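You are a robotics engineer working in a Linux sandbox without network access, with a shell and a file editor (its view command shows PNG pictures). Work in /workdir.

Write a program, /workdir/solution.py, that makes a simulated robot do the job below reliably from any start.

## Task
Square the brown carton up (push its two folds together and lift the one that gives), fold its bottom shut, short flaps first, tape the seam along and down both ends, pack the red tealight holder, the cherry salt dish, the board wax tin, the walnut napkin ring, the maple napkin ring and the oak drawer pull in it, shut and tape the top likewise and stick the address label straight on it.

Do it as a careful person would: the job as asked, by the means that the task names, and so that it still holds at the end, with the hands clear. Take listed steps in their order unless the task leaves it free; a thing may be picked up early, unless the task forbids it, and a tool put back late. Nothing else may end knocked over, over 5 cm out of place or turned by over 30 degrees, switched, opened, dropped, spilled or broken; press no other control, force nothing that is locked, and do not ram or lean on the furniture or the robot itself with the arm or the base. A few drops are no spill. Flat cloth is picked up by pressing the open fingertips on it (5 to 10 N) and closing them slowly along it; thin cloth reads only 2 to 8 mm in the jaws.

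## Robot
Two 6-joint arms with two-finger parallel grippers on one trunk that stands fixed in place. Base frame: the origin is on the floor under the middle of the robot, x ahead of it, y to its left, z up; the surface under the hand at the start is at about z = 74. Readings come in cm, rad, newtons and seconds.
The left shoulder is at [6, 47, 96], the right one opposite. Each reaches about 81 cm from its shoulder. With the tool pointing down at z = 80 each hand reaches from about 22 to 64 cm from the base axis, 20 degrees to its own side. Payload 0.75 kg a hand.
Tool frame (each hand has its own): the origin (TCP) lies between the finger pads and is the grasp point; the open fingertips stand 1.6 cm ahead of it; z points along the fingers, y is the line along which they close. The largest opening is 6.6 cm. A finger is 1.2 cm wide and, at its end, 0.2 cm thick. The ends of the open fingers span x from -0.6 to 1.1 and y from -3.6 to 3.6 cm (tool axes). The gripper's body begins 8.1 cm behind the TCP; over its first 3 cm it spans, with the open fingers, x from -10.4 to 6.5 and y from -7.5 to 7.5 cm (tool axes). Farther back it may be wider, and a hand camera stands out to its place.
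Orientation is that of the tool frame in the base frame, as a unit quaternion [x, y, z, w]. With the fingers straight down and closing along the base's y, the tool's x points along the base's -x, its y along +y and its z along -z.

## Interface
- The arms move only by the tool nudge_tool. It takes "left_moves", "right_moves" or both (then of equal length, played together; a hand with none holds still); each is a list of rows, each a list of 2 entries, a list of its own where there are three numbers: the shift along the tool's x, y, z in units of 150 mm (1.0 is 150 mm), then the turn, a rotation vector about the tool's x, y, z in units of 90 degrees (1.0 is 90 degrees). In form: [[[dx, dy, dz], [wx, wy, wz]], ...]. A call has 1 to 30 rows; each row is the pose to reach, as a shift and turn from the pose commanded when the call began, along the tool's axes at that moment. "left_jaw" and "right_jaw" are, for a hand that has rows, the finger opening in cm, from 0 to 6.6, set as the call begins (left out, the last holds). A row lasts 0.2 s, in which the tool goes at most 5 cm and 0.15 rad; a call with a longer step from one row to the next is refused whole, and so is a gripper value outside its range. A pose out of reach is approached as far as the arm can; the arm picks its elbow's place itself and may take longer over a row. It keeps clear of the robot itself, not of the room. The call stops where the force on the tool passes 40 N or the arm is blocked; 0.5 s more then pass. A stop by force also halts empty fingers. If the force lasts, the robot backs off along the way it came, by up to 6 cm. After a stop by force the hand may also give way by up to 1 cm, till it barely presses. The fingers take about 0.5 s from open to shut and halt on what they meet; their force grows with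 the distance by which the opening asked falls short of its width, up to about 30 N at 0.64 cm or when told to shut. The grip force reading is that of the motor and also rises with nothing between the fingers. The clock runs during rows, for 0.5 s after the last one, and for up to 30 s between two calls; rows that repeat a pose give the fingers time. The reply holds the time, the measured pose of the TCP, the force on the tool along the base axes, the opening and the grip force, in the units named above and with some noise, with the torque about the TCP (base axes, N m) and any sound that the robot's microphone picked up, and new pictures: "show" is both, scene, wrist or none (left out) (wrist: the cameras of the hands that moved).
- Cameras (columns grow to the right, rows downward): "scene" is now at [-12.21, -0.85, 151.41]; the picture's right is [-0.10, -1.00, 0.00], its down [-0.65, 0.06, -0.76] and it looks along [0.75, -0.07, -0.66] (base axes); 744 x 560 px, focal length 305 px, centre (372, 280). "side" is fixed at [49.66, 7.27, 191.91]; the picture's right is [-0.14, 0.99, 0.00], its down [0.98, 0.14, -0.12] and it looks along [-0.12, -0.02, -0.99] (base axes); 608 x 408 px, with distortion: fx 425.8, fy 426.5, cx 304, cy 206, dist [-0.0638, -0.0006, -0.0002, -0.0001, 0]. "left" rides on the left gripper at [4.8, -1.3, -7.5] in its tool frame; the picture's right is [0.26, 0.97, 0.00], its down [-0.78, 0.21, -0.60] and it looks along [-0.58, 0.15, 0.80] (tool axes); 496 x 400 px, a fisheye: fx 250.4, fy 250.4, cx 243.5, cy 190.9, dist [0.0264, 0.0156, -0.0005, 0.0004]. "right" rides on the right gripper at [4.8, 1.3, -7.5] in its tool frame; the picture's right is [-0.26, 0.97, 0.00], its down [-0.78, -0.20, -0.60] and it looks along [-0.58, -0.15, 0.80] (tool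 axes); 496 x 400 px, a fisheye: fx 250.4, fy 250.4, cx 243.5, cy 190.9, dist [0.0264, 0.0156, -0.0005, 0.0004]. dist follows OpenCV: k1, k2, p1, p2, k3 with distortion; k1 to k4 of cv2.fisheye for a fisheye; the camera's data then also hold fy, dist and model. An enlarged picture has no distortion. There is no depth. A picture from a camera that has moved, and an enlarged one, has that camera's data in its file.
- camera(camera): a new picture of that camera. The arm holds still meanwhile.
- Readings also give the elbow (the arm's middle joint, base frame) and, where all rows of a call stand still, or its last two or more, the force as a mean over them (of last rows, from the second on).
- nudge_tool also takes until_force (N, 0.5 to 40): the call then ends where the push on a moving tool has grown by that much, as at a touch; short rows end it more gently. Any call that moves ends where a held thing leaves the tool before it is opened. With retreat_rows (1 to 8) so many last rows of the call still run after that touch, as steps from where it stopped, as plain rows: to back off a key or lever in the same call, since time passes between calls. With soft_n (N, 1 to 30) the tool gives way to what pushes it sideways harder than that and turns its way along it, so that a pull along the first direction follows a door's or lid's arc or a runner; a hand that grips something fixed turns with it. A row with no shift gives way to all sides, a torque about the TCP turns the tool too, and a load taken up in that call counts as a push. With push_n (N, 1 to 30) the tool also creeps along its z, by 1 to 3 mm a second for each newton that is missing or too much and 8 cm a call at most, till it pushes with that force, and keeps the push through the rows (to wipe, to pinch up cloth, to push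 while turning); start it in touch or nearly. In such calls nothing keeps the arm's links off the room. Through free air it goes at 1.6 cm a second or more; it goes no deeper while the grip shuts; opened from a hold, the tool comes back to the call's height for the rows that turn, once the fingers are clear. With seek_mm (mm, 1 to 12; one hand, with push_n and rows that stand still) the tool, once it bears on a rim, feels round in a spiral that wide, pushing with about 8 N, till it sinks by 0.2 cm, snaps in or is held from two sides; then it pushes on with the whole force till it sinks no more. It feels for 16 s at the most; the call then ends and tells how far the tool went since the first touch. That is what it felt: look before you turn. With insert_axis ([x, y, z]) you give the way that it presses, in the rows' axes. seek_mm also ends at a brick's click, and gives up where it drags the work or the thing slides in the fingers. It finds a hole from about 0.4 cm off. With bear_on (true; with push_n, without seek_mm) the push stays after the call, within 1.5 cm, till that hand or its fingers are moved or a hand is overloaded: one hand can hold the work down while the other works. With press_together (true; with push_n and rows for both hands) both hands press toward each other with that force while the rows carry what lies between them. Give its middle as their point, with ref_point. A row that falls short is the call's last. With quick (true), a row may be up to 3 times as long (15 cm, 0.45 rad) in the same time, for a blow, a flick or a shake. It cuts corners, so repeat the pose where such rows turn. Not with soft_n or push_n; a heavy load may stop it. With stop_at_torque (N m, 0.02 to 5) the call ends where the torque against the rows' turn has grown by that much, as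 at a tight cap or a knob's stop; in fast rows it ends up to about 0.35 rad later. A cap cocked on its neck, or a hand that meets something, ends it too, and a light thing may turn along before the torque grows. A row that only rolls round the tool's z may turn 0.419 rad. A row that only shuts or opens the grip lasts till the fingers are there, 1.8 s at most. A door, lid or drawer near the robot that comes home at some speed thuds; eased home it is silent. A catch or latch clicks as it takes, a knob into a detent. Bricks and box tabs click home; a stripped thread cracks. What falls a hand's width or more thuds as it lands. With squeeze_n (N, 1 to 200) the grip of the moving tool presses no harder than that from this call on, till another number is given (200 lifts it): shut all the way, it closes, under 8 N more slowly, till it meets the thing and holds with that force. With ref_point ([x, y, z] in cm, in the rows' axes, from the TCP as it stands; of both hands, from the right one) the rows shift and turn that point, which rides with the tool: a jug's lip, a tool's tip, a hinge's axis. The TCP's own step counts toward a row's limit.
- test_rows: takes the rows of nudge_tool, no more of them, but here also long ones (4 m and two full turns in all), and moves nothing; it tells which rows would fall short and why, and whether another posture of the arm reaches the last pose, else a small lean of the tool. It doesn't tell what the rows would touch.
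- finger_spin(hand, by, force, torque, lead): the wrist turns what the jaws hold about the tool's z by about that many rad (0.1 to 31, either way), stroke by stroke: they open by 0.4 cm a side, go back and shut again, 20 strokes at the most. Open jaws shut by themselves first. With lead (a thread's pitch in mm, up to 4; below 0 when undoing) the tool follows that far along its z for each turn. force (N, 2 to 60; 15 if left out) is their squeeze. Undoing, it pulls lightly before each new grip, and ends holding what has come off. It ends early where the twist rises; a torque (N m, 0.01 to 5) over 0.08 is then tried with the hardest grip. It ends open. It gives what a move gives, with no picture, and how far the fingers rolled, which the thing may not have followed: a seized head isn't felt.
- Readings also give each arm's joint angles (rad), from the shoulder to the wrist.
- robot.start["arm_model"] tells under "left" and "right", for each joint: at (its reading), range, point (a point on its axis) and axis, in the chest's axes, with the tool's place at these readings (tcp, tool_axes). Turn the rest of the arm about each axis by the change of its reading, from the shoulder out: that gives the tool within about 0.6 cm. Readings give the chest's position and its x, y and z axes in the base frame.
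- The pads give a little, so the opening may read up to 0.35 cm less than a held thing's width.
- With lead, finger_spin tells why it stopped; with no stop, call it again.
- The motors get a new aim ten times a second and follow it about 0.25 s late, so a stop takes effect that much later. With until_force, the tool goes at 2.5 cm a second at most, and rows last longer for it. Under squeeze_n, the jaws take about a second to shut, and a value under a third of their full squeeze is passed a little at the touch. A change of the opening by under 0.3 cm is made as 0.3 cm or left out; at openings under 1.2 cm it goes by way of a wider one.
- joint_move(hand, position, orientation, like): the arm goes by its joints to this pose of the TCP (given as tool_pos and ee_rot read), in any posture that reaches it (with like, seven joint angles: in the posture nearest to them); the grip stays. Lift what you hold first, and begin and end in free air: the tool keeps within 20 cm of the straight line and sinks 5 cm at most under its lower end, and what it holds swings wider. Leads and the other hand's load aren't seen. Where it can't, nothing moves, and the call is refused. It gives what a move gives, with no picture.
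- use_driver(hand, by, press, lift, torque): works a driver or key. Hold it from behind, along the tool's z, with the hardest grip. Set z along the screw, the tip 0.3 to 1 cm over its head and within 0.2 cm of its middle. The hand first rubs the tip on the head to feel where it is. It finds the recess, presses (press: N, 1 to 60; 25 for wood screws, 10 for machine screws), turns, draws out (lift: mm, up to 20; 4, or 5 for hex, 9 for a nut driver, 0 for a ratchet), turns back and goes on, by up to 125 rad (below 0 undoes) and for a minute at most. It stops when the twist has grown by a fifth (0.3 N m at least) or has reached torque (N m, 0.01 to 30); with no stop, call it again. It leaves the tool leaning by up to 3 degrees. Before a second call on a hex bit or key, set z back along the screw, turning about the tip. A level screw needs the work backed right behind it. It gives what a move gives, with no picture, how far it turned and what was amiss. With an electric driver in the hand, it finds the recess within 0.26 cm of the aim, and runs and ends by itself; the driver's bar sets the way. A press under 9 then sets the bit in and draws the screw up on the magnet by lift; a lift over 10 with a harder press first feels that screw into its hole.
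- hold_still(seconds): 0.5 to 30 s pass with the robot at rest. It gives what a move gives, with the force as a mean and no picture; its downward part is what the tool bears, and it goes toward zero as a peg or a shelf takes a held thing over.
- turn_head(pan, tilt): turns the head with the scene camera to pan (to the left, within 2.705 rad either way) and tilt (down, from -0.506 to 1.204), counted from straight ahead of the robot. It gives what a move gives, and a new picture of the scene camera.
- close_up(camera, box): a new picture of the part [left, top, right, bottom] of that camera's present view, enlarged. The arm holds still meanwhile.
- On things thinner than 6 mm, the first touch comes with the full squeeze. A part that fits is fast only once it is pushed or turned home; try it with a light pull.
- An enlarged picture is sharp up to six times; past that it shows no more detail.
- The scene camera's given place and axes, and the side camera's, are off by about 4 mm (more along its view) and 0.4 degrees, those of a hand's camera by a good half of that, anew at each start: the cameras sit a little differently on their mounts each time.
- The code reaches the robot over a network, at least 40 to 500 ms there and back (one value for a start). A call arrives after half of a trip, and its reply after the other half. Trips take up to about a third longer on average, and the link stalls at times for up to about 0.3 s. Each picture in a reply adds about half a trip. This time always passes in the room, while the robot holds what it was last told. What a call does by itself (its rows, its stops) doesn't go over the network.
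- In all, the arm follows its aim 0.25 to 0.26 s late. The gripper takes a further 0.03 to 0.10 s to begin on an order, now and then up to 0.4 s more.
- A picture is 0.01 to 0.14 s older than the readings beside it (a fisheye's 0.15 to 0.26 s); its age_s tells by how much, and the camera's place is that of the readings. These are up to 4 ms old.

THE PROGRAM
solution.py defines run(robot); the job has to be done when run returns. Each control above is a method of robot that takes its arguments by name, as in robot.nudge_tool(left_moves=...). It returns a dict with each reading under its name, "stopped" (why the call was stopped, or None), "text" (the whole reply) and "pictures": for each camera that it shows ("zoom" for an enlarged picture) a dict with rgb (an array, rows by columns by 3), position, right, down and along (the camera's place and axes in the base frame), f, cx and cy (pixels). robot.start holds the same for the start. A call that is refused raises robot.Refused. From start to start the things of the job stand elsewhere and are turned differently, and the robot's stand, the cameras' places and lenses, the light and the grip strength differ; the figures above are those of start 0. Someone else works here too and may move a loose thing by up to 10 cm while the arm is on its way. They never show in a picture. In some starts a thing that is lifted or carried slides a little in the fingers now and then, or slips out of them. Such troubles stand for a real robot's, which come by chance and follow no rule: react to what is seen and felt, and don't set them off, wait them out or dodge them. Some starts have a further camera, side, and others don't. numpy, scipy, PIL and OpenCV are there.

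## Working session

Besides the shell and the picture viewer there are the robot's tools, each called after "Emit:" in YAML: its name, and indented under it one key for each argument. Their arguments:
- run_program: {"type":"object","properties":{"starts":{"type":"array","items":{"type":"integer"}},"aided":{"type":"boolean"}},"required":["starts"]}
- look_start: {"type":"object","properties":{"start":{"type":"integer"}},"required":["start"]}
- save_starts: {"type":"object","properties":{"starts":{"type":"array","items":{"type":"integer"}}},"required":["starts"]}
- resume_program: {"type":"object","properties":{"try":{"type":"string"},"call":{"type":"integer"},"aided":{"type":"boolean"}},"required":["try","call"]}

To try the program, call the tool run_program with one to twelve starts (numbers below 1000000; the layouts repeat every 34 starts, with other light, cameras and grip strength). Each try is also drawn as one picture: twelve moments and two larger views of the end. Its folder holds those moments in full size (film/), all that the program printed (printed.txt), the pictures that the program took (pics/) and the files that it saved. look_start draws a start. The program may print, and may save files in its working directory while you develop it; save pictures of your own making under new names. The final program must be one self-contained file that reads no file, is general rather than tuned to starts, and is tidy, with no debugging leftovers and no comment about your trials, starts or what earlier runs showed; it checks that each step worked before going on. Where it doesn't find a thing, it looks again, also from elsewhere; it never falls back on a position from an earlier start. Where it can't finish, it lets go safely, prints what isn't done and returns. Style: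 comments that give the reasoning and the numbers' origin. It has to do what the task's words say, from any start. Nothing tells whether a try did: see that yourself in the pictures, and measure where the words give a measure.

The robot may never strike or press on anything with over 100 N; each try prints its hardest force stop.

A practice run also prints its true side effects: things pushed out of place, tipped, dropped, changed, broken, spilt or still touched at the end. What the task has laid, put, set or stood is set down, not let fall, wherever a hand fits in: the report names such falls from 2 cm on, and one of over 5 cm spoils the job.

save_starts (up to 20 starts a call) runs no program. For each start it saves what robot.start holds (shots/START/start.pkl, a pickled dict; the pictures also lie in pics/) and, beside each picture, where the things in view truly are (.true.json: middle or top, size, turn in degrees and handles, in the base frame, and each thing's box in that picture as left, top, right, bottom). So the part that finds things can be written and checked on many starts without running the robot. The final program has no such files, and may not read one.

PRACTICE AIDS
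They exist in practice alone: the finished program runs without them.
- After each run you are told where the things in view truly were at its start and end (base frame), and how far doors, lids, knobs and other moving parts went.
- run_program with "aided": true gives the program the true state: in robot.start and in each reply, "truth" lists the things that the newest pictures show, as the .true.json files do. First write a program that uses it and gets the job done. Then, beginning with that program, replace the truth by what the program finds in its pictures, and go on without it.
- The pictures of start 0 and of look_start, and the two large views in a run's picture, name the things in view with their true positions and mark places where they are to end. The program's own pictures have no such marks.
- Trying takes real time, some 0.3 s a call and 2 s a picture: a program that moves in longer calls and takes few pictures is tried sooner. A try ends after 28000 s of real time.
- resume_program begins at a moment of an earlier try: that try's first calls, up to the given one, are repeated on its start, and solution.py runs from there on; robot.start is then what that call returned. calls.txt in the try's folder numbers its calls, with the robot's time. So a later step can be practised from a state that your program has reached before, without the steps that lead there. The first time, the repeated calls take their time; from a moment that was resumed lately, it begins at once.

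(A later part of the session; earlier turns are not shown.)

```bash
cd /workdir/dev/p; cat d_bench.py; cd ..; cat u2.py
```

```text
# ---------------------------------------------------------------------------------------------
# The bench: what stands where, and how the arms and the camera really sit
# ---------------------------------------------------------------------------------------------

def hand_points(opening):
    """Points on the outside of a gripper, in its tool frame."""
    points = [(x, side * (opening / 2 + y), z) for side in (1, -1)
              for z, xs, y in ((1.6, (-0.2, 0.9), 0.15), (-1.4, (-1.3, 1.5), 1.5),
                               (-3.2, (-2.1, 2.1), 2.4), (-5, (-2.9, 2.9), 2.8)) for x in xs]
    for xs, ys, zs in (((-3, 3), np.linspace(-7.6, 7.6, 7), (-7.5, -10)),       # the fingers' rail
                       ((4.3, 6.3), (-2.3, 0, 2.3), (-7.3, -9.5)),              # the hand camera
                       ((-6, -9, -11.5), (-2.3, 2.3), (-8.3, -12.5)),           # a block opposite it
                       ((-3.5, 0, 3.5), (-3.5, 0, 3.5), (-14, -17, -20))):      # the wrist
        points += itertools.product(xs, ys, zs)
    return np.array(points, float)


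def swept(poses, opening):
    """The same points for a hand in some poses."""
    return np.concatenate([pose[0] + hand_points(opening) @ pose[1].T for pose in poses])


def read_pose(reading, arm):
    return (vec(*reading[arm.name + '_tool_pos']),
            Rotation.from_quat(reading[arm.name + '_ee_rot']).as_matrix())


def park(arm):
    """Where a hand waits, out of the camera's view of the table."""
    return vec(25, 44 * arm.side, 104), DOWN


class Bench:
    """Knows the table's things and keeps the calibration."""

    # Fingertip x, y (toward the hand's own side) and z, the wrist's lean along x and along that y,
    # and the hand's yaw. Chosen so that the camera sees both tips and each joint's error shows.
    SHOWS = [(24, 37, 88, 15, -20, 20), (33, 29, 87, 25, 25, 0), (42, 38, 87, 30, 25, 0),
             (45, 38, 87, -15, 15, 60), (30, 23, 87, -5, 35, 20), (24, 28, 102, -10, 20, 40),
             (25, 23, 102, 15, 5, 60), (29, 9, 96, 25, 25, 20), (45, 4, 88, -5, 0, 0),
             (27, 1, 88, 15, 35, 10), (29, -14, 88, 15, 30, 10), (27, -10, 102, 15, 30, -10)]
    # How large the errors are expected to be, after the robot's description: see Arm.calibrate
    # and View.remount for their order.
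    ARM_ERRORS = np.r_[rad([1, 0.7, 0.7, 3, 3, 3]), 0.8, 0.8, 0.4, rad([0.3, 0.3])]
    ERRORS = np.r_[ARM_ERRORS, ARM_ERRORS, 0.4, 0.4, 0.6, rad([0.4, 0.4, 0.4])]

    def __init__(self, body):
        self.body = body
        self.errors = np.zeros(28)  # in units of ERRORS
        self.shots, self.touches = [], []
        self.whole = None
        self.goods, self.board, self.gun, self.label = (
            make_goods(), make_board(), make_gun(), make_label())
        self.carton = None
        self.front = self.back = None  # x of the table's front edge and of the standing card

    # ----- looking -----

    def face_table(self):
        self.whole = self.body.call('turn_head', pan=0, tilt=0.8)['pictures']['scene']

    def close_up(self, camera, size, pixels, spare):
        low, high = pixels.min(axis=0), pixels.max(axis=0)
        part = size * np.clip(np.max((high - low + 2 * spare) / size), 1 / 6, 0.99)
        corner = np.clip((low + high - part) / 2, 0, size - 1 - part)
        box = [int(v) for v in np.r_[corner, corner + part]]
        return self.body.call('close_up', camera=camera, box=box)['pictures']['zoom']

    def view(self, points, margin=0):
        """A close-up by the scene camera that shows the points with a margin in cm."""
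        points = np.reshape(points, (-1, 3))
        mount = (self.errors * self.ERRORS)[22:]
        whole = View(self.whole, mount)
        spare = margin * whole.scale(points.mean(axis=0))
        return View(self.close_up('scene', whole.size, whole.project(points), spare), mount)

    def hand_view(self, arm, points, margin=0):
        """Likewise by a hand's camera, a fisheye: its pixels grow with the angle from its axis."""
        start, (p, R) = self.body.start, self.body.pose(arm)
        whole = View(start['pictures'][arm.name]).carried(read_pose(start, arm), (p, R))
        local = (np.reshape(points, (-1, 3)) - whole.position) @ whole.axes.T
        aside = np.linalg.norm(local[:, :2], axis=1, keepdims=True)
        pixels = whole.centre + whole.f * np.arctan2(aside, local[:, 2:]) * local[:, :2] / aside
        spare = margin * whole.f / np.linalg.norm(local.mean(axis=0))
        picture = self.close_up(arm.name, whole.size, pixels, spare)
        return View(picture).carried(read_pose(self.body.reading, arm), (p, R))

    def edges(self, points, margin=0):
        return Edges(self.view(points, margin))

    def retire(self, *arms):
        self.body.move(**{arm.name: self.body.arc(arm, park(arm)) for arm in arms or self.body.arms},
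                       step=4.8, twist=0.14)

    def anchor(self):
        self.retire()
        for arm in self.body.arms:
            self.body.anchor(arm)

    def draw_back(self):
        """After a failed step: each hand backs off along its fingers, rises and is parked."""
        for arm in self.body.arms:
            p, R = arm.aim[:2]
            p = p - 3 * R[:, 2]
            if p[2] < 98:
                with suppress(Halted):
                    self.body.go(arm, [(p, R), (vec(*p[:2], 98), R)], step=1.5)
        self.anchor()

    def regain(self):
        """Makes ready for another attempt at a step."""
        self.draw_back()
        if self.carton:
            self.see_carton(reach=4, others=self.carton.variants(), arm=self.body.left)

    def looks(self, points, reach, arm=None):
        """Pictures and how far to search them: near the points, then as far off as someone may
        have moved a thing. With a free hand, then also with that hand aside and by its camera.
        """
        for reach in (reach, 12.0):
            yield self.edges(points, reach), reach
        if arm:
            self.retire(arm)
            yield self.edges(points, 20), 20.0
            middle = np.reshape(points, (-1, 3)).mean(axis=0)
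            outward = unit(level(middle - arm.shoulder))
            pose = level(middle) - 16 * outward + 100 * Z, frame_zx(-Z, -outward)
            self.body.go(arm, self.body.arc(arm, pose), step=4.8, twist=0.14, hold=2,
                         **{arm.name + '_jaw': 6.6})
            edges = Edges(self.hand_view(arm, points, 12))
            self.retire(arm)
            yield edges, 12.0

    def spot(self, thing):
        """Finds a thing again. The hand on its side of the table has to be free."""
        arm = self.body.left if thing.place[1] > 0 else self.body.right
        for edges, reach in self.looks(thing.points(), 3.0, arm):
            place, merit = thing.find(edges, thing.place, (reach, reach))
            log('  spot', thing.name, reach, place.round(1), f'{merit:.2f}')
            if merit > 0.4:
                thing.place = place
                return
        raise Trouble(f"the {thing.name} can't be seen")

    def spot_ware(self, ware):
        """Likewise for a ware, which stands lower if it is no longer on the board."""
        def on_board():
            return self.board.distance(placed(NONE, *ware.place)) <= 0

        self.spot(ware)
        if on_board() != (ware.foot > 0):
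            self.spot(self.board)
            ware.foot = BOARD * on_board()
            self.spot(ware)

    def see_carton(self, shape=(), reach=2.0, others=(), arm=None):
        """Finds the carton again, or one of some other guesses, and fits the named state entries."""
        for edges, reach in self.looks(self.carton.panels(), reach, arm):
            turns = range(-8, 9, 4) if reach < 12 else range(-45, 46, 5)
            found = [guess.located(edges, (reach, reach), turns) for guess in (self.carton, *others)]
            if shape:
                found = [guess.refined(edges, [0, 1, 2, *shape], [0.4, 0.4, 1] + [4] * len(shape))
                         for guess in found]
            carton = max(found, key=lambda guess: guess.fit)
            log_seen(carton)
            if carton.fit > 0.36:
                self.carton = carton
                return edges
        raise Trouble("the carton isn't where or how it should be")

    def survey(self):
        """Finds everything on the table; the hands are out of the way."""
        edges = self.edges([(21, 0, TABLE), (78, 0, TABLE), (45, -66, TABLE), (45, 60, TABLE)])
        self.front, self.back = self.table_front(edges), self.card_front(edges.view)
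        for thing, near, reach in ((self.board, (50, 30), (22, 28)), (self.gun, (48, -25), (20, 25)),
                                   (self.label, (52, -45), (22, 22))):
            thing.place = thing.find(edges, vec(*near), reach)[0]
            self.spot(thing)
        edges = self.edges(self.board.at(self.board.spots), 6)
        for ware in self.goods:
            ware.place, merit = ware.find(edges, self.board.place[:2], (16, 16))
            if merit < 0.5:
                self.spot_ware(ware)
        edges = self.edges(block((22, -36, TABLE), (66, 36, TABLE)))
        self.carton = Carton([44, 0, 0] + FLAT).located(edges, (16, 22), range(-180, 180, 3))
        self.see_carton(arm=self.body.left)

    @staticmethod
    def table_front(edges):
        """The farthest long edge across the view; the deck hides the table nearer than x = 22."""
        shifts = np.arange(22, 34, 0.25)[:, None] * X
        scores = np.max([edges.sweep(line(vec(-lean, -40, TABLE), vec(lean, 40, TABLE)), shifts, 1)
                         for lean in np.arange(-2, 2.1, 0.25)], axis=0)
        return np.max(shifts[scores > 0.7, 0], initial=22.0)

    @staticmethod
    def card_front(view):
        """The nearest wide patch of white behind the carton: the foot of the instruction card."""
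        xs, ys = np.arange(50, 76.0), np.arange(-30, 21.0)
        tints = sample(view.tints(), view.project(np.stack(np.meshgrid(xs, ys, TABLE), -1)[:, :, 0]))
        white = (np.linalg.norm(tints[..., :2] - (-0.17, 0.26), axis=-1) < 0.12) & (tints[..., 2] > -0.15)
        return np.min(xs[ndimage.binary_opening(white, np.ones((9, 2))).any(axis=0)], initial=76.0)

    def room(self, points, without=()):
        """The least distance from points (last but one axis) to what is not to be touched."""
        things = [self.board, self.gun, self.label] + self.goods
        gaps = [thing.distance(points) for thing in things if thing not in without]
        gaps.append(np.maximum(points[..., 0] - DECK_FRONT, points[..., 2] - DECK_TOP) - 1)
        card = self.back + 0.4 * (points[..., 2] - TABLE)  # it leans back, behind the carton
        gaps.append(card - points[..., 0] + 99 * (np.abs(points[..., 1] + 4) > 29))
        gaps.append(points[..., 1] - self.label.place[1] + 15)  # a wall may stand right of the feeder
        return np.min(gaps, axis=(0, -1))

    # ----- calibrating -----

    def calibrate(self):
        """Shows the camera each open hand in twelve poses and fits the errors to what it saw."""
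        body = self.body
        for arm in body.arms:
            for x, y, z, ahead, aside, yaw in self.SHOWS:
                R = frame_zy(leaning((X, ahead), (arm.side * Y, aside)), heading(90 + arm.side * yaw))
                pose = tip_at(vec(x, arm.side * y, z), R)
                body.go(arm, body.arc(arm, pose), step=4.8, twist=0.14, hold=1,
                        **{arm.name + '_jaw': 6.6})
                view = self.view(pose[0], 8)
                self.shots.append(FingerShot(view, arm, *body.joints(arm)))
            self.retire(arm)
        for shot in self.shots:
            shot.search(2.8)  # the tips lie up to 2.5 cm from where they are read
        for noise in (15, 5):
            self.adjust(noise)
        for reach, noise in ((12, 3), (6, 1.5), (3, 1)):
            for shot in self.shots:
                shot.snap(reach)
            self.adjust(noise)
        for arm in body.arms:
            misses = np.concatenate([shot.misses() for shot in self.shots if shot.arm is arm])
            if np.sum(np.abs(misses) < 1) < 200:  # of some 800 outline points
                raise Trouble(f'the {arm.name} fingers could not be made out')
        for shot in self.shots:
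            shot.forget_picture()

    def adjust(self, noise=1.0):
        """Least squares over the finger outlines, the touches of the table and the priors."""
        def apply(errors):
            errors = errors * self.ERRORS
            self.body.left.calibrate(errors[:11])
            self.body.right.calibrate(errors[11:22])
            for shot in self.shots:
                shot.view.remount(errors[22:])

        def residuals(errors):
            apply(errors)
            misses = np.concatenate([shot.misses() for shot in self.shots]) / noise
            # Stray marks count little, and about nine neighbouring marks make one measurement.
            misses = np.sign(misses) * np.sqrt(2 * np.log1p(misses ** 2 / 2)) / 3
            heights = [lowest(*arm.true_pose(q)) + fine[2] - TABLE for arm, q, fine in self.touches]
            return np.r_[misses, np.divide(heights, 0.06), errors]

        self.errors = least_squares(residuals, self.errors, max_nfev=25, ftol=1e-4).x
        apply(self.errors)
        for arm in self.body.arms:
            arm.aim = arm.true_pose(arm.q) + arm.aim[2:]


def lowest(p, R):
    """Height of the shut fingertips' lowest corner."""
    return (p + block((-0.16, -0.14, 1.6), (0.84, 0.14, 1.6)) @ R.T)[:, 2].min()
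"""helpers for runs of the new-style program"""
import sys,glob,json,os,pickle
sys.path.insert(0,'/workdir/dev/p')
import numpy as np, cv2
from PIL import Image
np.set_printoptions(precision=2, suppress=True, linewidth=200)
def lib(*files):
    g={}; exec('\n'.join(open('/workdir/dev/p/'+f).read() for f in files),g); return g
def runs(n): return sorted(glob.glob(f'/workdir/runs/{int(n):03d}_*'),key=lambda p:int(p.split('start')[-1]))
def sno(run): return int(run.split('start')[-1])
def loadp(path):
    path=path.replace('.png',''); d=json.load(open(path+'.json'))
    for k in ('position','right','down','along','dist'):
        if k in d: d[k]=np.array(d[k],float)
    d['rgb']=np.array(Image.open(path+'.png').convert('RGB')); return d
def unp(f):
    out=[]
    with open(f,'rb') as fh:
        while True:
            try: out.append(pickle.load(fh))
            except EOFError: return out
def shots(run):
    """[(record, path)] of the program's own pictures"""
    fs=[f for f in sorted(glob.glob(run+'/pics/*.png'),key=lambda f:int(os.path.basename(f).split('_')[0])) if not os.path.basename(f).startswith('000')]
    rs=unp(run+'/pics.pkl'); return list(zip(rs,fs[-len(rs):]))
def grid(ims,cols,w=None,out='/tmp/m.png',labels=None):
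    ims=[np.array(Image.open(i).convert('RGB')) if isinstance(i,str) else i for i in ims]
    ims=[np.dstack([i]*3) if i.ndim==2 else i for i in ims]
    if w: ims=[cv2.resize(i,(w,int(i.shape[0]*w/i.shape[1])),interpolation=cv2.INTER_AREA) for i in ims]
    H=max(i.shape[0] for i in ims); W=max(i.shape[1] for i in ims); o=np.zeros((H*((len(ims)+cols-1)//cols),W*cols,3),np.uint8)
    for k,i in enumerate(ims):
        i=np.ascontiguousarray(i.astype(np.uint8))
        if labels: cv2.putText(i,str(labels[k]),(3,15),0,0.5,(255,255,0),1,cv2.LINE_AA)
        o[k//cols*H:k//cols*H+i.shape[0],k%cols*W:k%cols*W+i.shape[1]]=i
    Image.fromarray(o).save(out)
```

```bash
cd /workdir/dev/p; cat e_square.py j_label.py; cd /workdir; for s in 3 15 21; do echo "### $s"; sed -n '/== tape1/,/== pack/p' runs/083_start$s/log.txt | cut -c1-220 | head -70; done
```

```text
# ---------------------------------------------------------------------------------------------
# What all steps of the job share
# ---------------------------------------------------------------------------------------------

def poke(arm, point, force=NONE):
    """Fingertips at a point, as upright as the arm's reach of 60 cm to the wrist allows."""
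    outward = level(point - arm.shoulder)
    lean = deg(np.arcsin(np.clip((np.linalg.norm(outward) - 55) / 21.6, 0.1, 0.6)))
    return tip_at(point, frame_zx(leaning((-unit(outward), lean)), -outward), force)


def raised(pose, by):
    return pose[0] + by * Z, pose[1]


class Step:
    def __init__(self, bench):
        self.bench, self.body = bench, bench.body
        self.left, self.right = self.body.arms

    @property
    def carton(self):
        return self.bench.carton

    def hands(self, poses, **options):
        """Moves both hands through a list of (left pose, right pose)."""
        self.body.move(*map(list, zip(*poses)), **options)

    def reach(self, poses, **options):
        """Takes both hands to poses through free air; the wrists keep their bends."""
        self.body.move(*(self.body.arc(arm, pose, arm.q[4]) for arm, pose in zip(self.body.arms, poses)),
                       step=4.8, twist=0.14, **options)

    def fly(self, arm, pose, bend=1, **options):
        """Takes one hand to a pose through free air."""
        self.body.go(arm, self.body.arc(arm, pose, bend), step=4.8, twist=0.14, **options)

    def rise(self, by, *arms):
        self.body.move(**{arm.name: raised(arm.aim, by) for arm in arms or self.body.arms}, step=2)


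# ---------------------------------------------------------------------------------------------
# Squaring the carton up
# ---------------------------------------------------------------------------------------------

CORNER = vec(0.84, 0, 1.6)  # the corner of the shut fingertips on their steeper side


def chisel(point, way, tilt, force=NONE):
    """Shut fingers that lean back from a push along a way, their leading corner at a point."""
    R = frame_zx(leaning((-way, tilt)), way)
    return point - R @ CORNER, R, force


class Squaring(Step):
    # The flat carton opens only if it is pushed close to its creases. The left one is 0.3 cm over
    # the table, and so is the corner of a 1 cm wide fingertip that stands on it at this tilt.
    TILT = 17

    def fold_poses(self, carton, gaps, height, force=NONE):
        """Both hands out from the flat carton's folds, their corners at a height."""
        return [chisel(level(fold) + (TABLE + height) * Z - gap * way, way, self.TILT, force)
                for fold, way, gap in zip(carton.creases()[::2], (carton.e, -carton.e), gaps)]

    def squeezing_place(self):
        """How to move the flat carton, by as little as will do, so that both hands fit beside it."""
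        bench, here = self.bench, self.carton.state[:3]
        outline = rectangle(-19, 19, -13.2, 13.2, 0.5).mean(axis=1)[::2]
        poses = self.fold_poses(Carton([0, 0, 0] + FLAT), (0.5, 2), 0.3)
        hands = swept(poses, 0) - TABLE * Z
        hands = hands[hands[:, 2] < 10]
        tips = np.array([(-20, 0, 0), (21.5, 0, 0)])
        yaws = [here[2]] + list(range(-114, -65, 6))
        spots = np.array(list(itertools.product(here[0] + np.arange(-15, 9), here[1] + np.arange(-12, 13), [0])))
        options = []
        for yaw in yaws:
            def at(points):
                return placed(points, 0, 0, yaw) + spots[:, None]

            room = np.min([bench.room(at(hands)), bench.room(at(outline)) + 1,
                           at(tips)[..., 0].min(axis=1) - bench.front - 1, spots[:, 0] - 31], axis=0)
            effort = np.hypot(*(spots[:, :2] - here[:2]).T) + 0.25 * abs(wrap(yaw - here[2]))
            merit = np.minimum(room, 2.2) - 0.04 * effort + 2.0 * (effort < 0.01) * (room > 0.9)
            options += [(m, r, x, y, yaw) for m, r, (x, y, _) in zip(merit, room, spots)]
        options.sort(reverse=True)
        tight = min(bench.room(placed(outline, *here)), 0.3) - 0.5
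        for _, room, *place in options[:1500]:
            change = np.r_[place[:2] - here[:2], wrap(place[2] - here[2])]
            poses = self.fold_poses(Carton(place + FLAT), (0.5, 2), 0.3)
            if (abs(wrap(place[2] + 90)) < 35 and
                    all(arm.ease(pose) > 10 for arm, pose in zip(self.body.arms, poses)) and
                    all(bench.room(placed(outline, *(here + change * i / 8))) > tight for i in range(1, 8))):
                log('place', here, change, f'room {room:.1f}')
                return change
        raise Trouble('there is no room for the hands beside the carton')

    def drag(self, change):
        """Slides and turns the flat carton under both hands, which grip card better than wood does."""
        carton = self.carton
        spots = [level(carton.centre + along * carton.e) + (TABLE + top) * Z
                 for along, top in ((-14.5, 0.8), (11, 1.15))]
        if spots[0][1] < spots[1][1] - 10:
            spots.reverse()

        def pressing(share, lift, force=0, rubbing=0):
            poses = []
            for arm, spot in zip(self.body.arms, spots):
                lever = turn(Z, change[2] * share) @ (spot - carton.centre)
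                way = level(change) + rad(change[2]) * left_of(lever)
                poses.append(poke(arm, carton.centre + lever + share * level(change) + lift * Z,
                                  force * Z - rubbing * way / max(np.linalg.norm(way), 2)))
            return poses

        self.reach(pressing(0, 10), left_jaw=0, right_jaw=0)
        self.hands([pressing(0, 1), pressing(0, 0, 7)], step=1.5, hold=1)
        self.hands([pressing(share, 0, 7, 4) for share in np.linspace(0, 1, 9)] + [pressing(1, 0, 7)],
                   step=1, hold=1)
        self.hands([pressing(1, 1), pressing(1, 10)], step=2)
        self.bench.retire()
        self.bench.carton = carton.changed([0, 1, 2], carton.state[:3] + change)

    def make_room(self):
        for _ in range(5):
            change = self.squeezing_place()
            if np.abs(change).max() < 0.01:
                return
            self.drag(change)
            self.bench.see_carton()

    def feel_table(self):
        """Sets both tips down beside the folds; the touch ties the calibration to the table."""
        body, gaps = self.body, (0.6, 1.8)
        self.reach(self.fold_poses(self.carton, gaps, 10), left_jaw=0, right_jaw=0)
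        self.hands([self.fold_poses(self.carton, gaps, height) for height in (3, 1.2)], step=1.5)
        heights = None
        for force in (2, 5, 8, 11):
            self.hands([self.fold_poses(self.carton, gaps, 0.2, force * Z)], step=0.4)
            before, heights = heights, np.array([lowest(*body.pose(arm)) - TABLE for arm in body.arms])
            if before is not None and np.all(before - heights < 0.06):
                break
        log('touch', force, heights)
        if np.abs(heights).max() > 0.5:  # the calibration is better than that
            return False
        self.bench.touches += [(arm, *body.joints(arm)) for arm in body.arms]
        self.bench.adjust()
        return True

    def corners(self):
        return [p + R @ CORNER for p, R in map(self.body.pose, self.body.arms)]

    def squeeze(self, height):
        """Pushes the folds together and lifts the right one. Tells whether the carton gave.

        The left tip stays on the table as a stop. The right one comes in clear of it, since a tip
        that is pushed over the table digs in, and meets its fold at the given height.
        """
        body, u = self.body, self.carton.e
        stop = self.corners()[0]
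        fold = level(stop) + TABLE * Z + (LENGTH + WIDTH) * u

        def right(gap, height, force=NONE):
            return chisel(fold + gap * u + height * Z, -u, self.TILT, force)

        aim = height
        for _ in range(3):
            body.go(self.right, [right(2.4, aim + 1.5), right(2, aim + 0.4)], step=0.8)
            aim -= self.corners()[1][2] - TABLE - height - 0.4
            body.go(self.right, right(0.9, aim), step=0.4)
            miss = self.corners()[1][2] - TABLE - height
            if abs(miss) < 0.12:
                break
            aim -= miss
        body.go(self.right, right(0, aim, 1.5 * u), step=0.4)
        log_fold(self, f'met {aim:.2f}')

        def pushing(force, angle):
            gap, lift = WIDTH * (np.cos(rad(angle)) - 1), WIDTH * np.sin(rad(angle - 2))
            diagonal = (LENGTH + WIDTH + gap) * u + lift * Z
            push = force * unit(diagonal)
            poses = chisel(stop, u, self.TILT, 7 * Z - push), right(gap, aim + lift, push - (angle == 2) * Z)
            return poses, np.linalg.norm(diagonal)

        for force, angle in ((18, 2), (18, 7), (18, 14), (16, 22), (14, 33)):
            poses, span = pushing(force, angle)
            self.hands([poses], step=0.5, hold=1)
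            log_fold(self, f'F{force} {angle}')
            left, right_corner = self.corners()
            spare = np.linalg.norm(right_corner - left) - span
            if spare < -0.9:  # a tip has slipped off
                return False
        if spare > 0.9:  # it has been lifted as a whole
            self.hands([pushing(force, angle)[0] for force, angle in ((8, 20), (6, 4), (0, 2))], step=0.8)
        return spare <= 0.9

    def open_up(self, goal):
        """Takes the right fold round the crease next to it, past square to the card's stop.

        The creases spring back by 45 degrees, so 135 leaves 90. Meanwhile both hands slide the
        carton to a goal (x, y, yaw). The left hand has to lean away from the rising wall, and it
        climbs the wall to keep its body over the goods.
        """
        left, right = self.corners()
        yaw = azimuth(right - left)
        end = vec(*goal[:2], 0) - LENGTH / 2 * heading(goal[2])

        def at(angle):
            share = np.interp(angle, [33, 65], [0, 1])
            u = heading(yaw + share * wrap(goal[2] - yaw))
            A = level(left + share * (end - left)) + (TABLE + CARD) * Z
            wall = u * np.cos(rad(angle)) + Z * np.sin(rad(angle))
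            C = A + LENGTH * u + WIDTH * wall
            diagonal = np.interp(angle, [33, 50, 90, 105], [12, 8, 5, 0]) * unit(C - A)
            down = np.interp(angle, [60, 85, 100, 135], [0, 12, 12, 8]) * Z
            climb_by = np.interp(angle, [50, 78], [0, 4])
            hold = A + climb_by * wall + np.interp(angle, [33, 40, 55], [0, 0.25, 0.3]) * (Z - u * (angle > 50))
            return (chisel(hold, u, np.interp(angle, [50, 78], [self.TILT, 30]), -(diagonal @ u) * u),
                    chisel(C, -u, self.TILT, diagonal + down))

        for angles in ((37, 41, 45, 50), (55, 60, 65, 70), (74, 78, 82, 86)):
            self.hands([at(angle) for angle in angles], step=1)
            log_fold(self, f'arc {angles[-1]}')
        p, R, _ = self.left.aim
        u = heading(goal[2])
        self.body.go(self.left, [(p - 2 * u + 2 * Z, R), (p - 10 * u + 14 * Z, R)], step=2)
        self.bench.retire(self.left)
        self.body.go(self.right, [at(angle)[1] for angle in range(90, 141, 5)], step=1)
        log_fold(self, 'arc 140')
        self.body.wait(12)
        self.body.go(self.right, [(p + 1.5 * Z, R) for p, R, _ in (at(a)[1] for a in range(135, 85, -10))], step=1)
        self.body.shift(self.right, 4 * u + 6 * Z, step=1.5)
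        self.bench.retire(self.right)
        self.bench.carton = Carton([*goal, 90] + [0] * 8)

    def run(self):
        if self.carton.corner > 80:  # an earlier attempt has done it after all
            return
        for height in (0.78, 0.65, 0.9, 0.7, 0.85):  # the right fold spans 0.55 to 1.15
            self.make_room()
            if self.feel_table() and self.squeeze(height):
                break
            self.rise(10)
            self.bench.retire()
            self.bench.see_carton()
        else:
            raise Trouble("the carton didn't open")
        self.open_up((38, min(self.carton.centre[1] + 4, 7), -90))
        self.bench.see_carton(shape=[3], reach=4, arm=self.left)
        if self.carton.corner < 75:
            raise Trouble('the carton has sprung back')


# ---------------------------------------------------------------------------------------------
# The label
# ---------------------------------------------------------------------------------------------

class Labelling(Step):
    NIP = vec(-3.6, 0, 7.5)  # 1.4 cm in from the end that overhangs the feeder's peel bar
    ASIDE = 4.1  # from the seam to the middle of a long flap, where the instruction card shows it

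    def __init__(self, bench):
        super().__init__(bench)
        self.slant = None  # of the fingers to the label's length

    @staticmethod
    def nipping(way, slant, tilt):
        """One finger over the other, for a label that points along a way and is tilted down."""
        ahead = turn(Z, slant) @ way
        return turn(left_of(way), tilt) @ frame_zx(ahead, -left_of(ahead))

    def peeling(self, slant, tilt):
        """Poses down to the label's free end (four), and back and up from it."""
        label = self.bench.label
        way, spot = heading(label.place[2]), label.at(self.NIP)
        return [tip_at(spot - back * way + up * Z, self.nipping(way, slant, tilt)) for back, up in (
            (4, 14), (4, 7), (3.5, 0.5), (0, 0), (1, 0.5), (3, 1.5), (5.5, 4), (6.5, 9), (4, 17))]

    def take(self):
        body, right, label = self.body, self.right, self.bench.label
        self.bench.spot(label)
        # The slant keeps the wrist off the wall beside the feeder, and within reach at the carton.
        options = []
        for slant, tilt in itertools.product(range(-15, -51, -5), range(20, 41, 5)):
            way = self.peeling(slant, tilt)
            room = self.bench.room(swept(way, 2.6), without=[label])
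            merit = min(right.ease(*way), 10) + 3 * min(room, 2) + 0.05 * (slant - 2 * abs(tilt - 30))
            options.append((merit, slant, tilt))
        _, self.slant, tilt = max(options)
        log('  label at', label.place.round(1), np.round(max(options), 1))
        way = self.peeling(self.slant, tilt)
        self.fly(right, way[0])
        body.go(right, way[1:3], step=2, right_jaw=2.6)
        log_shot(self, 'label near', None, label.points(), 3)
        body.go(right, way[3], step=1)
        body.jaws(right, 0, rows=6, squeeze_n=200)
        log_label(self, 'nipped')
        body.go(right, way[4:-2], step=0.7)
        body.go(right, way[-2:], step=2)
        log_label(self, 'peeled')
        self.bench.retire(right)  # on the way to the carton the hand rolls over, with the label hanging
        log_label(self, 'parked')

    def stick(self):
        """Lays the label on the right long flap, free end first, and presses it on bit by bit."""
        body, left, right, carton = self.body, self.left, self.right, self.carton
        way, middle = -carton.e, carton.top - self.ASIDE * carton.n + 0.1 * Z
        R, pressing = self.nipping(way, self.slant, 35), frame_zx(leaning((carton.n, 38)), -carton.n)

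        def press(along):
            spot = middle + along * way
            body.go(left, [tip_at(spot + 2 * Z, pressing), tip_at(spot + Z, pressing),
                           tip_at(spot, pressing, 8 * Z)], step=1)

        def release():
            body.go(left, (left.aim[0] + 2 * Z, pressing), step=1)

        beside = tip_at(middle - 1.5 * way + 19 * Z - 18 * carton.n, R)
        self.fly(right, beside)
        body.go(right, tip_at(middle - 1.5 * way + 11 * Z, R), step=3, twist=0.1)
        log_shot(self, 'label above', None, body.tip(right) + 4 * way, 7)
        log_label(self, 'above')
        body.go(right, [tip_at(middle + along * way + up * Z, R) for along, up in (
            (-1.5, 7), (-1.8, 5.5), (-2.6, 3.5), (-3.3, 1.8), (-3.5, 1.2))], step=1)
        log_label(self, 'laid')
        self.fly(left, tip_at(middle + 3 * way + 7 * Z + 2 * carton.n, pressing), left_jaw=0)
        press(3.5)
        release()
        press(1)
        body.jaws(right, 0.8, rows=5)
        body.go(right, [tip_at(middle - 6 * way + 1.5 * Z, R), tip_at(middle - 7 * way + 6 * Z, R)], step=0.7)
        body.shift(right, 6 * Z - 8 * carton.n)
        self.bench.retire(right)
        for along in (-1.5, -4):
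            release()
            press(along)
        release()
        body.shift(left, 12 * Z + 12 * carton.n)
        self.bench.retire(left)
        log_label(self, 'stuck')

    def inspect(self):
        """By how much the label on the carton is turned from the seam, or None if none is there."""
        edges = self.bench.see_carton(arm=self.left)
        carton, label = self.carton, make_label()
        label.marks, label.spots = rectangle(-5, 5, -3.5, 3.5, 0), label.spots * vec(1, 1, 0)
        label.period, label.foot = 180, carton.top[2] - TABLE
        place, merit = label.find(edges, carton.top - self.ASIDE * carton.n, (5, 5))
        log('  label', place.round(1), f'{merit:.2f} off {wrap(place[2] - carton.yaw, 180):.1f}'); log_view(self, 'label stuck', edges.view)
        return wrap(place[2] - carton.yaw, 180) if merit > 0.4 else None

    def run(self):
        if self.slant is None or self.inspect() is None:  # an earlier attempt may have left it there
            self.take()
            self.stick()
        askew = self.inspect()
        if askew is None:
            raise Trouble("the label isn't on the carton")
        if abs(askew) > 5:
            print(f'The label is {abs(askew):.0f} degrees askew.')
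### 3
== tape1 at call 200
free place 38.5 1.0 -22 room 1.8
  [204] squeezed: l lag 0.3,0.0,0.6 w 4.44 | r lag -0.0,-0.0,-0.1 w 4.51 | C 34.6,-1.2,13.1 y-31 t90 w90
  [206] set down: l lag -0.0,-0.1,0.4 w 4.49 | r lag 0.3,-0.3,0.1 w 4.46 | C 36.9,-0.8,11.4 y75 t89 w90
  [210] squeezed: l lag 0.2,-0.0,0.2 w 4.44 | r lag 0.2,-0.2,-0.0 w 4.51 | C 37.0,-0.7,11.4 y-57 t89 w90
  [212] set down: l lag 0.1,0.0,0.1 w 4.46 | r lag 0.1,-0.2,0.1 w 4.46 | C 38.4,0.8,5.5 y-22 t90 w90
free place 36.5 0.0 -30 room 3.3
  [220] seen 38.4,-1.0,-30.2,90.0 [-1  0  2 -2] fit 0.71 | C 38.1,-1.1,5.2 y-30 t90 w90 t lnan r-0 f1 b1
== over at call 220
  [227] seen 37.6,-1.6,-30.2,90.0 [-48   0 -46  -2] fit 0.71 | C 37.2,-1.7,5.2 y-30 t90 w90 t lnan r-0 f-48 b-48
== spread at call 227
  spot red tealight holder 3.0 [37.9 45.6 -5.1] 0.90
  last look red tealight holder 0.17
  spot red tealight holder 3.0 [37.1 42.7 -7.2] 0.85
  spot red tealight holder 3.0 [37.1 42.7 -7.2] 0.86
  last look red tealight holder 0.87
  [242] red tealight holder: l lag -0.1,0.0,-0.2 w 5.13 | C 37.2,-1.8,5.2 y-30 t90 w90
  [246] in: l lag 0.0,0.1,0.0 w 5.13 | C 37.2,-1.8,5.2 y-30 t90 w90
     teal(-0.8,3.3,0.4)t4 C 37.2,-1.8,5.2 y-30 t90 w90
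  spot cherry salt dish 3.0 [45.  27.5  0. ] 0.88
  last look cherry salt dish 0.84
  [255] cherry salt dish: l lag 0.0,0.1,0.1 w 5.47 | C 37.2,-1.8,5.2 y-30 t90 w90
  [259] in: l lag -0.2,-0.2,0.3 w 5.47 | C 37.2,-1.8,5.2 y-30 t90 w90
     teal(-0.4,5.1,0.4)t4 salt(1.2,-3.4,0.2)t5 C 37.2,-1.8,5.2 y-30 t90 w90
  spot board wax tin 3.0 [46.6 44.8  0. ] 0.78
  last look board wax tin 0.84
  [268] board wax tin: l lag -0.0,0.2,0.0 w 5.31 | C 37.2,-1.8,5.2 y-30 t90 w90
RETRY [275] the left hand can't reach [33.  4. 79.] ['run', 'pack', 'put', 'go', 'move']
[275] x | l tip=46.4,45.1,76.6 e=-0.0,0.1,0.1 F=-1,-0,2 w=6.6 | r tip=24.6,-44.3,102.2 e=-0.4,-0.3,-0.2 F=0,0,0 w=0.0
C 37.2,-1.8,5.2 y-30 t90 w90 t lnan rnan f-48 b-48
  [280] seen 37.6,-1.5,-30.2,90.0 [-48   0 -46  -2] fit 0.67 | C 37.2,-1.7,5.2 y-30 t90 w90 t lnan r-0 f-48 b-48
  spot board wax tin 3.0 [46.7 44.9  0. ] 0.76
  last look board wax tin 0.87
  [287] board wax tin: l lag -0.1,0.2,0.0 w 5.31 | C 37.2,-1.8,5.2 y-30 t90 w90
RETRY [294] the left hand can't reach [33.  4. 79.] ['run', 'pack', 'put', 'go', 'move']
[294] x | l tip=46.2,45.3,76.6 e=-0.2,0.2,0.0 F=-1,-0,2 w=6.6 | r tip=24.7,-44.2,102.3 e=-0.3,-0.2,-0.1 F=-0,0,-0 w=0.0
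C 37.2,-1.8,5.2 y-30 t90 w90 t lnan rnan f-48 b-48
  [299] seen 37.6,-1.5,-30.2,90.0 [-48   0 -46  -2] fit 0.68 | C 37.2,-1.7,5.2 y-30 t90 w90 t lnan r-0 f-48 b-48
  spot board wax tin 3.0 [46.6 45.   0. ] 0.76
  last look board wax tin 0.87
  [306] board wax tin: l lag -0.1,0.2,-0.1 w 5.31 | C 37.2,-1.8,5.2 y-30 t90 w90
RETRY [313] the left hand can't reach [33.  4. 79.] ['run', 'pack', 'put', 'go', 'move']
[313] x | l tip=46.2,45.4,76.5 e=-0.1,0.2,-0.0 F=1,1,2 w=6.6 | r tip=24.7,-44.2,102.3 e=-0.3,-0.2,-0.1 F=-1,1,-0 w=0.0
C 37.2,-1.8,5.2 y-30 t90 w90 t lnan rnan f-48 b-48
TROUBLE [313] the left hand can't reach [33.  4. 79.] ['run', 'pack', 'put', 'go']
[313] x | l tip=46.2,45.4,76.5 e=-0.1,0.2,-0.0 F=1,1,2 w=6.6 | r tip=24.7,-44.2,102.3 e=-0.3,-0.2,-0.1 F=-1,1,-0 w=0.0
C 37.2,-1.8,5.2 y-30 t90 w90 t lnan rnan f-48 b-48
### 15
== tape1 at call 190
free place 40.5 -3.0 -26 room 1.9
  [194] squeezed: l lag 0.0,-0.2,0.4 w 4.55 | r lag 0.0,-0.2,-0.1 w 4.5 | C 34.8,-1.2,13.2 y-30 t90 w90
  [196] set down: l lag -0.1,-0.1,0.5 w 4.63 | r lag 0.1,-0.2,0.5 w 4.47 | C 39.1,-2.5,11.3 y74 t90 w90
  [200] squeezed: l lag 0.2,-0.1,0.3 w 4.55 | r lag 0.2,-0.2,0.1 w 4.47 | C 39.3,-2.5,11.3 y73 t90 w90
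  [202] set down: l lag -0.0,-0.1,0.1 w 4.55 | r lag -0.0,-0.1,0.2 w 4.47 | C 41.0,-3.1,5.3 y-26 t90 w90
free place 36.5 0.0 -30 room 3.3
  [210] seen 41.0,-2.6,-29.9,90.0 [ 0 -2  2 -1] fit 0.75 | C 41.5,-2.5,5.2 y-30 t90 w90 t lnan r0 f1 bnan
== over at call 210
  [217] seen 40.3,-3.3,-29.4,90.0 [-46  -2 -45  -1] fit 0.75 | C 40.7,-3.2,5.2 y-30 t90 w90 t lnan rnan f-47 bnan
== spread at call 217
  spot red tealight holder 3.0 [40.2 21.5  2.8] 0.93
  last look red tealight holder 0.94
  [224] red tealight holder: l lag -0.1,0.0,0.1 w 5.15 | C 40.7,-3.6,5.2 y-30 t90 w90
  [228] in: l lag 0.1,0.1,0.2 w 5.15 | C 40.7,-3.6,5.2 y-30 t90 w90
     teal(-1.0,3.7,0.4)t4 C 40.7,-3.6,5.2 y-30 t90 w90
  spot cherry salt dish 3.0 [57.3 31.1  0. ] 0.90
  last look cherry salt dish 0.91
  [237] cherry salt dish: l lag -0.1,-0.2,0.1 w 5.51 | C 40.7,-3.6,5.2 y-30 t90 w90
  [241] in: l lag -0.1,-0.4,0.8 w 5.49 | C 40.7,-3.6,5.2 y-30 t90 w90
     teal(-1.0,5.0,0.4)t4 salt(0.6,-4.1,0.3)t0 C 40.7,-3.6,5.2 y-30 t90 w90
  spot board wax tin 3.0 [39.9 30.3  0. ] 0.84
  last look board wax tin 0.97
  [250] board wax tin: l lag -0.1,-0.1,-0.0 w 5.33 | C 40.7,-3.6,5.2 y-30 t90 w90
  [254] in: l lag 0.0,-0.2,0.1 w 5.33 | C 40.4,-3.5,5.2 y-31 t90 w90
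     teal(-1.0,5.1,0.4)t4 salt(0.6,-4.1,0.3)t0 wax(-7.0,3.5,0.7)t0 C 40.1,-3.5,5.2 y-32 t90 w90
  spot walnut napkin ring 3.0 [57.6 22.3  0. ] 0.88
  last look walnut napkin ring 0.89
  [263] walnut napkin ring: l lag -0.1,-0.0,-0.1 w 4.47 | C 40.1,-3.5,5.2 y-32 t90 w90
RETRY [270] the left hand can't reach [48. -4. 79.] ['run', 'pack', 'put', 'go', 'move']
[270] x | l tip=58.0,22.2,76.5 e=-0.1,0.0,-0.1 F=0,0,2 w=6.58 | r tip=24.5,-44.3,102.1 e=-0.5,-0.3,-0.3 F=0,1,0 w=0.0
C 40.1,-3.5,5.2 y-32 t90 w90 t lnan rnan fnan b-47
  [275] seen 39.9,-3.6,-31.3,90.0 [-46  -2 -45  -1] fit 0.67 | C 40.2,-3.6,5.2 y-32 t90 w90 t lnan rnan f-47 bnan
  spot walnut napkin ring 3.0 [58.  22.2  0. ] 0.88
  last look walnut napkin ring 0.90
  [283] walnut napkin ring: l lag -0.1,0.0,0.2 w 4.47 | C 40.1,-3.5,5.2 y-32 t90 w90
RETRY [292] the left hand can't reach [47. -5. 79.] ['run', 'pack', 'put', 'go', 'move']
[292] x | l tip=58.4,22.1,76.5 e=0.0,0.1,-0.1 F=1,-0,2 w=6.58 | r tip=24.7,-44.2,102.3 e=-0.3,-0.2,-0.1 F=-0,-1,0 w=0.0
C 40.1,-3.5,5.2 y-32 t90 w90 t lnan rnan fnan b-47
  [297] seen 39.9,-3.6,-31.3,90.0 [-46  -2 -45  -1] fit 0.66 | C 40.2,-3.6,5.2 y-32 t90 w90 t lnan rnan f-47 bnan
  spot walnut napkin ring 3.0 [58.2 22.1  0. ] 0.90
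  last look walnut napkin ring 0.89
  [304] walnut napkin ring: l lag -0.1,-0.2,-0.2 w 4.47 | C 40.1,-3.5,5.2 y-32 t90 w90
RETRY [313] the left hand can't reach [47. -5. 79.] ['run', 'pack', 'put', 'go', 'move']
[313] x | l tip=58.4,21.9,76.4 e=-0.1,0.1,-0.2 F=-1,0,1 w=6.58 | r tip=24.6,-44.2,102.3 e=-0.3,-0.2,-0.1 F=1,0,-0 w=0.0
C 40.1,-3.5,5.2 y-32 t90 w90 t lnan rnan fnan b-47
TROUBLE [313] the left hand can't reach [47. -5. 79.] ['run', 'pack', 'put', 'go']
[313] x | l tip=58.4,21.9,76.4 e=-0.1,0.1,-0.2 F=-1,0,1 w=6.58 | r tip=24.6,-44.2,102.3 e=-0.3,-0.2,-0.1 F=1,0,-0 w=0.0
C 40.1,-3.5,5.2 y-32 t90 w90 t lnan rnan fnan b-47
### 21
== tape1 at call 196
free place 36.5 0.0 -16 room 1.6
  [200] squeezed: l lag 0.1,-0.0,0.3 w 4.56 | r lag 0.1,-0.1,0.0 w 4.49 | C 35.2,-1.2,13.2 y-30 t90 w91
  [202] set down: l lag -0.2,-0.1,0.2 w 4.56 | r lag -0.1,-0.2,0.1 w 4.49 | C 34.8,-1.1,11.4 y76 t89 w91
  [206] squeezed: l lag 0.1,0.0,0.1 w 4.52 | r lag 0.1,-0.1,0.1 w 4.49 | C 35.0,-1.0,11.4 y-64 t89 w91
  [208] set down: l lag 0.0,0.0,0.1 w 4.56 | r lag -0.1,-0.1,0.1 w 4.49 | C 36.6,-0.1,5.2 y-16 t90 w91
free place 36.5 0.0 -30 room 3.3
  [216] seen 36.7,-0.0,-30.2,90.0 [-1  0  3 -1] fit 0.70 | C 36.7,-0.1,5.2 y-30 t90 w91 t lnan r0 f1 b1
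== over at call 216
  [223] seen 36.1,-0.7,-29.6,90.0 [-48   0 -46  -1] fit 0.78 | C 36.0,-0.8,5.2 y-29 t90 w91 t lnan r0 f-48 b-48
== spread at call 223
  spot red tealight holder 3.0 [66.2 24.8 72. ] 0.88
  last look red tealight holder 0.90
  [230] red tealight holder: l lag 0.0,-0.0,0.0 w 5.15 | C 36.1,-0.9,5.2 y-29 t90 w91
  [231] stopped: stopped in row 5 (left hand): the held thing left the tool; the commanded pose is now the measured one
RETRY [231] stopped in row 5 (left hand): the held thing left the tool; the commanded pose is now the measured one ['run', 'pack', 'go', 'move', 'move']
[231] x | l tip=66.5,24.5,86.2 e=0.0,0.0,0.0 F=1,0,-2 w=1.25 | r tip=24.7,-44.1,102.3 e=0.0,0.0,0.0 F=2,0,1 w=0.0
C 36.1,-0.9,5.2 y-29 t90 w91 t l1 rnan fnan b-48
  [236] seen 36.1,-0.7,-29.6,90.0 [-48   0 -46  -1] fit 0.79 | C 36.0,-0.8,5.2 y-29 t90 w91 t lnan r0 f-48 b-48
  spot red tealight holder 3.0 [65.8 24.8 72. ] 0.88
  last look red tealight holder 0.89
  [243] red tealight holder: l lag 0.1,0.1,0.1 w 5.15 | C 36.1,-0.9,5.2 y-29 t90 w91
  [247] in: l lag 0.1,0.0,0.4 w 5.15 | C 36.1,-0.9,5.2 y-29 t90 w91
     teal(-1.3,3.3,0.4)t5 C 36.1,-0.9,5.2 y-29 t90 w91
  spot cherry salt dish 3.0 [46.9 21.8  0. ] 0.86
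  last look cherry salt dish 0.92
  [256] cherry salt dish: l lag 0.1,0.2,0.0 w 5.38 | C 36.1,-0.9,5.2 y-29 t90 w91
  [257] stopped: stopped in row 5 (left hand): the held thing left the tool; the commanded pose is now the measured one
RETRY [257] stopped in row 5 (left hand): the held thing left the tool; the commanded pose is now the measured one ['run', 'pack', 'go', 'move', 'move']
[257] x | l tip=47.1,21.8,87.3 e=0.0,0.0,0.0 F=1,-1,-1 w=1.33 | r tip=25.3,-43.9,102.7 e=0.0,0.0,0.0 F=0,-0,-0 w=0.0
C 36.1,-0.9,5.2 y-29 t90 w91 t l1 rnan fnan b-48
  [262] seen 36.1,-0.7,-29.7,90.0 [-48   0 -46  -1] fit 0.77 | C 36.0,-0.8,5.2 y-29 t90 w91 t lnan r0 f-48 b-48
  spot cherry salt dish 3.0 [46.9 22.2  0. ] 0.93
  last look cherry salt dish 0.91
  [269] cherry salt dish: l lag -0.0,0.0,0.0 w 5.46 | C 36.1,-0.9,5.2 y-29 t90 w91
  [273] in: l lag -0.0,-0.3,0.6 w 5.46 | C 36.1,-0.9,5.2 y-29 t90 w91
     teal(-1.3,4.0,0.4)t5 salt(1.4,-4.1,0.3)t6 C 36.1,-0.9,5.2 y-29 t90 w91
  spot board wax tin 3.0 [63.4 16.4  0. ] 0.75
  last look board wax tin 0.96
  [282] board wax tin: l lag 0.1,0.2,-0.1 w 5.34 | C 36.1,-0.9,5.2 y-29 t90 w91
  [286] in: l lag -0.2,0.1,-0.1 w 5.34 | C 36.1,-0.9,5.2 y-29 t90 w91
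     teal(-1.3,4.0,0.4)t5 salt(1.4,-4.1,0.3)t6 wax(-6.9,3.4,0.7)t0 C 36.1,-0.9,5.2 y-29 t90 w91
  spot walnut napkin ring 3.0 [49.6 30.2  0. ] 0.86
  last look walnut napkin ring 0.88
  [296] walnut napkin ring: l lag -0.0,0.2,-0.1 w 4.52 | C 36.1,-0.9,5.2 y-29 t90 w91
  [301] in: l lag 0.0,-0.1,0.1 w 4.52 | C 36.1,-0.9,5.2 y-29 t90 w91
     teal(-1.3,4.0,0.4)t5 salt(1.4,-4.2,0.3)t6 wax(-6.9,3.4,0.7)t0 napk(8.7,3.1,0.7)t0 C 36.1,-0.9,5.2 y-29 t90 w91
  spot maple napkin ring 3.0 [55.2 19.1  0. ] 0.92
  last look maple napkin ring 0.95
  [310] maple napkin ring: l lag -0.0,0.3,-0.1 w 4.6 | C 36.1,-0.9,5.2 y-29 t90 w91
  [314] in: l lag -0.0,0.0,0.0 w 4.6 | C 36.1,-0.9,5.2 y-29 t90 w91
     teal(-1.3,4.0,0.4)t5 salt(1.4,-4.2,0.3)t6 wax(-6.9,3.4,0.7)t0 napk(8.7,3.4,0.7)t0 napk(8.5,-3.4,0.7)t0 C 36.1,-0.9,5.2 y-29 t90 w91
  spot oak drawer pull 3.0 [58.  27.5  0. ] 0.81
  last look oak drawer pull 0.85
  [323] oak drawer pull: l lag 0.1,0.2,-0.1 w 3.78 | C 36.1,-0.9,5.2 y-29 t90 w91
  [327] in: l lag -0.1,-0.1,0.1 w 3.78 | C 36.1,-0.9,5.2 y-29 t90 w91
     teal(-1.3,4.0,0.4)t5 salt(1.4,-4.2,0.3)t6 wax(-6.9,3.4,0.7)t0 napk(8.7,3.4,0.7)t0 napk(8.5,-3.4,0.7)t0 draw(-8.4,-3.2,0.7)t0 C 36.1,-0.9,5.2 y-29 t90 w91
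  [331] seen 36.1,-0.7,-29.7,90.0 [-48   0 -46  -2] fit 0.72 | C 36.0,-0.8,5.2 y-29 t90 w91 t lnan r0 f-48 b-48
== pack at call 331
```

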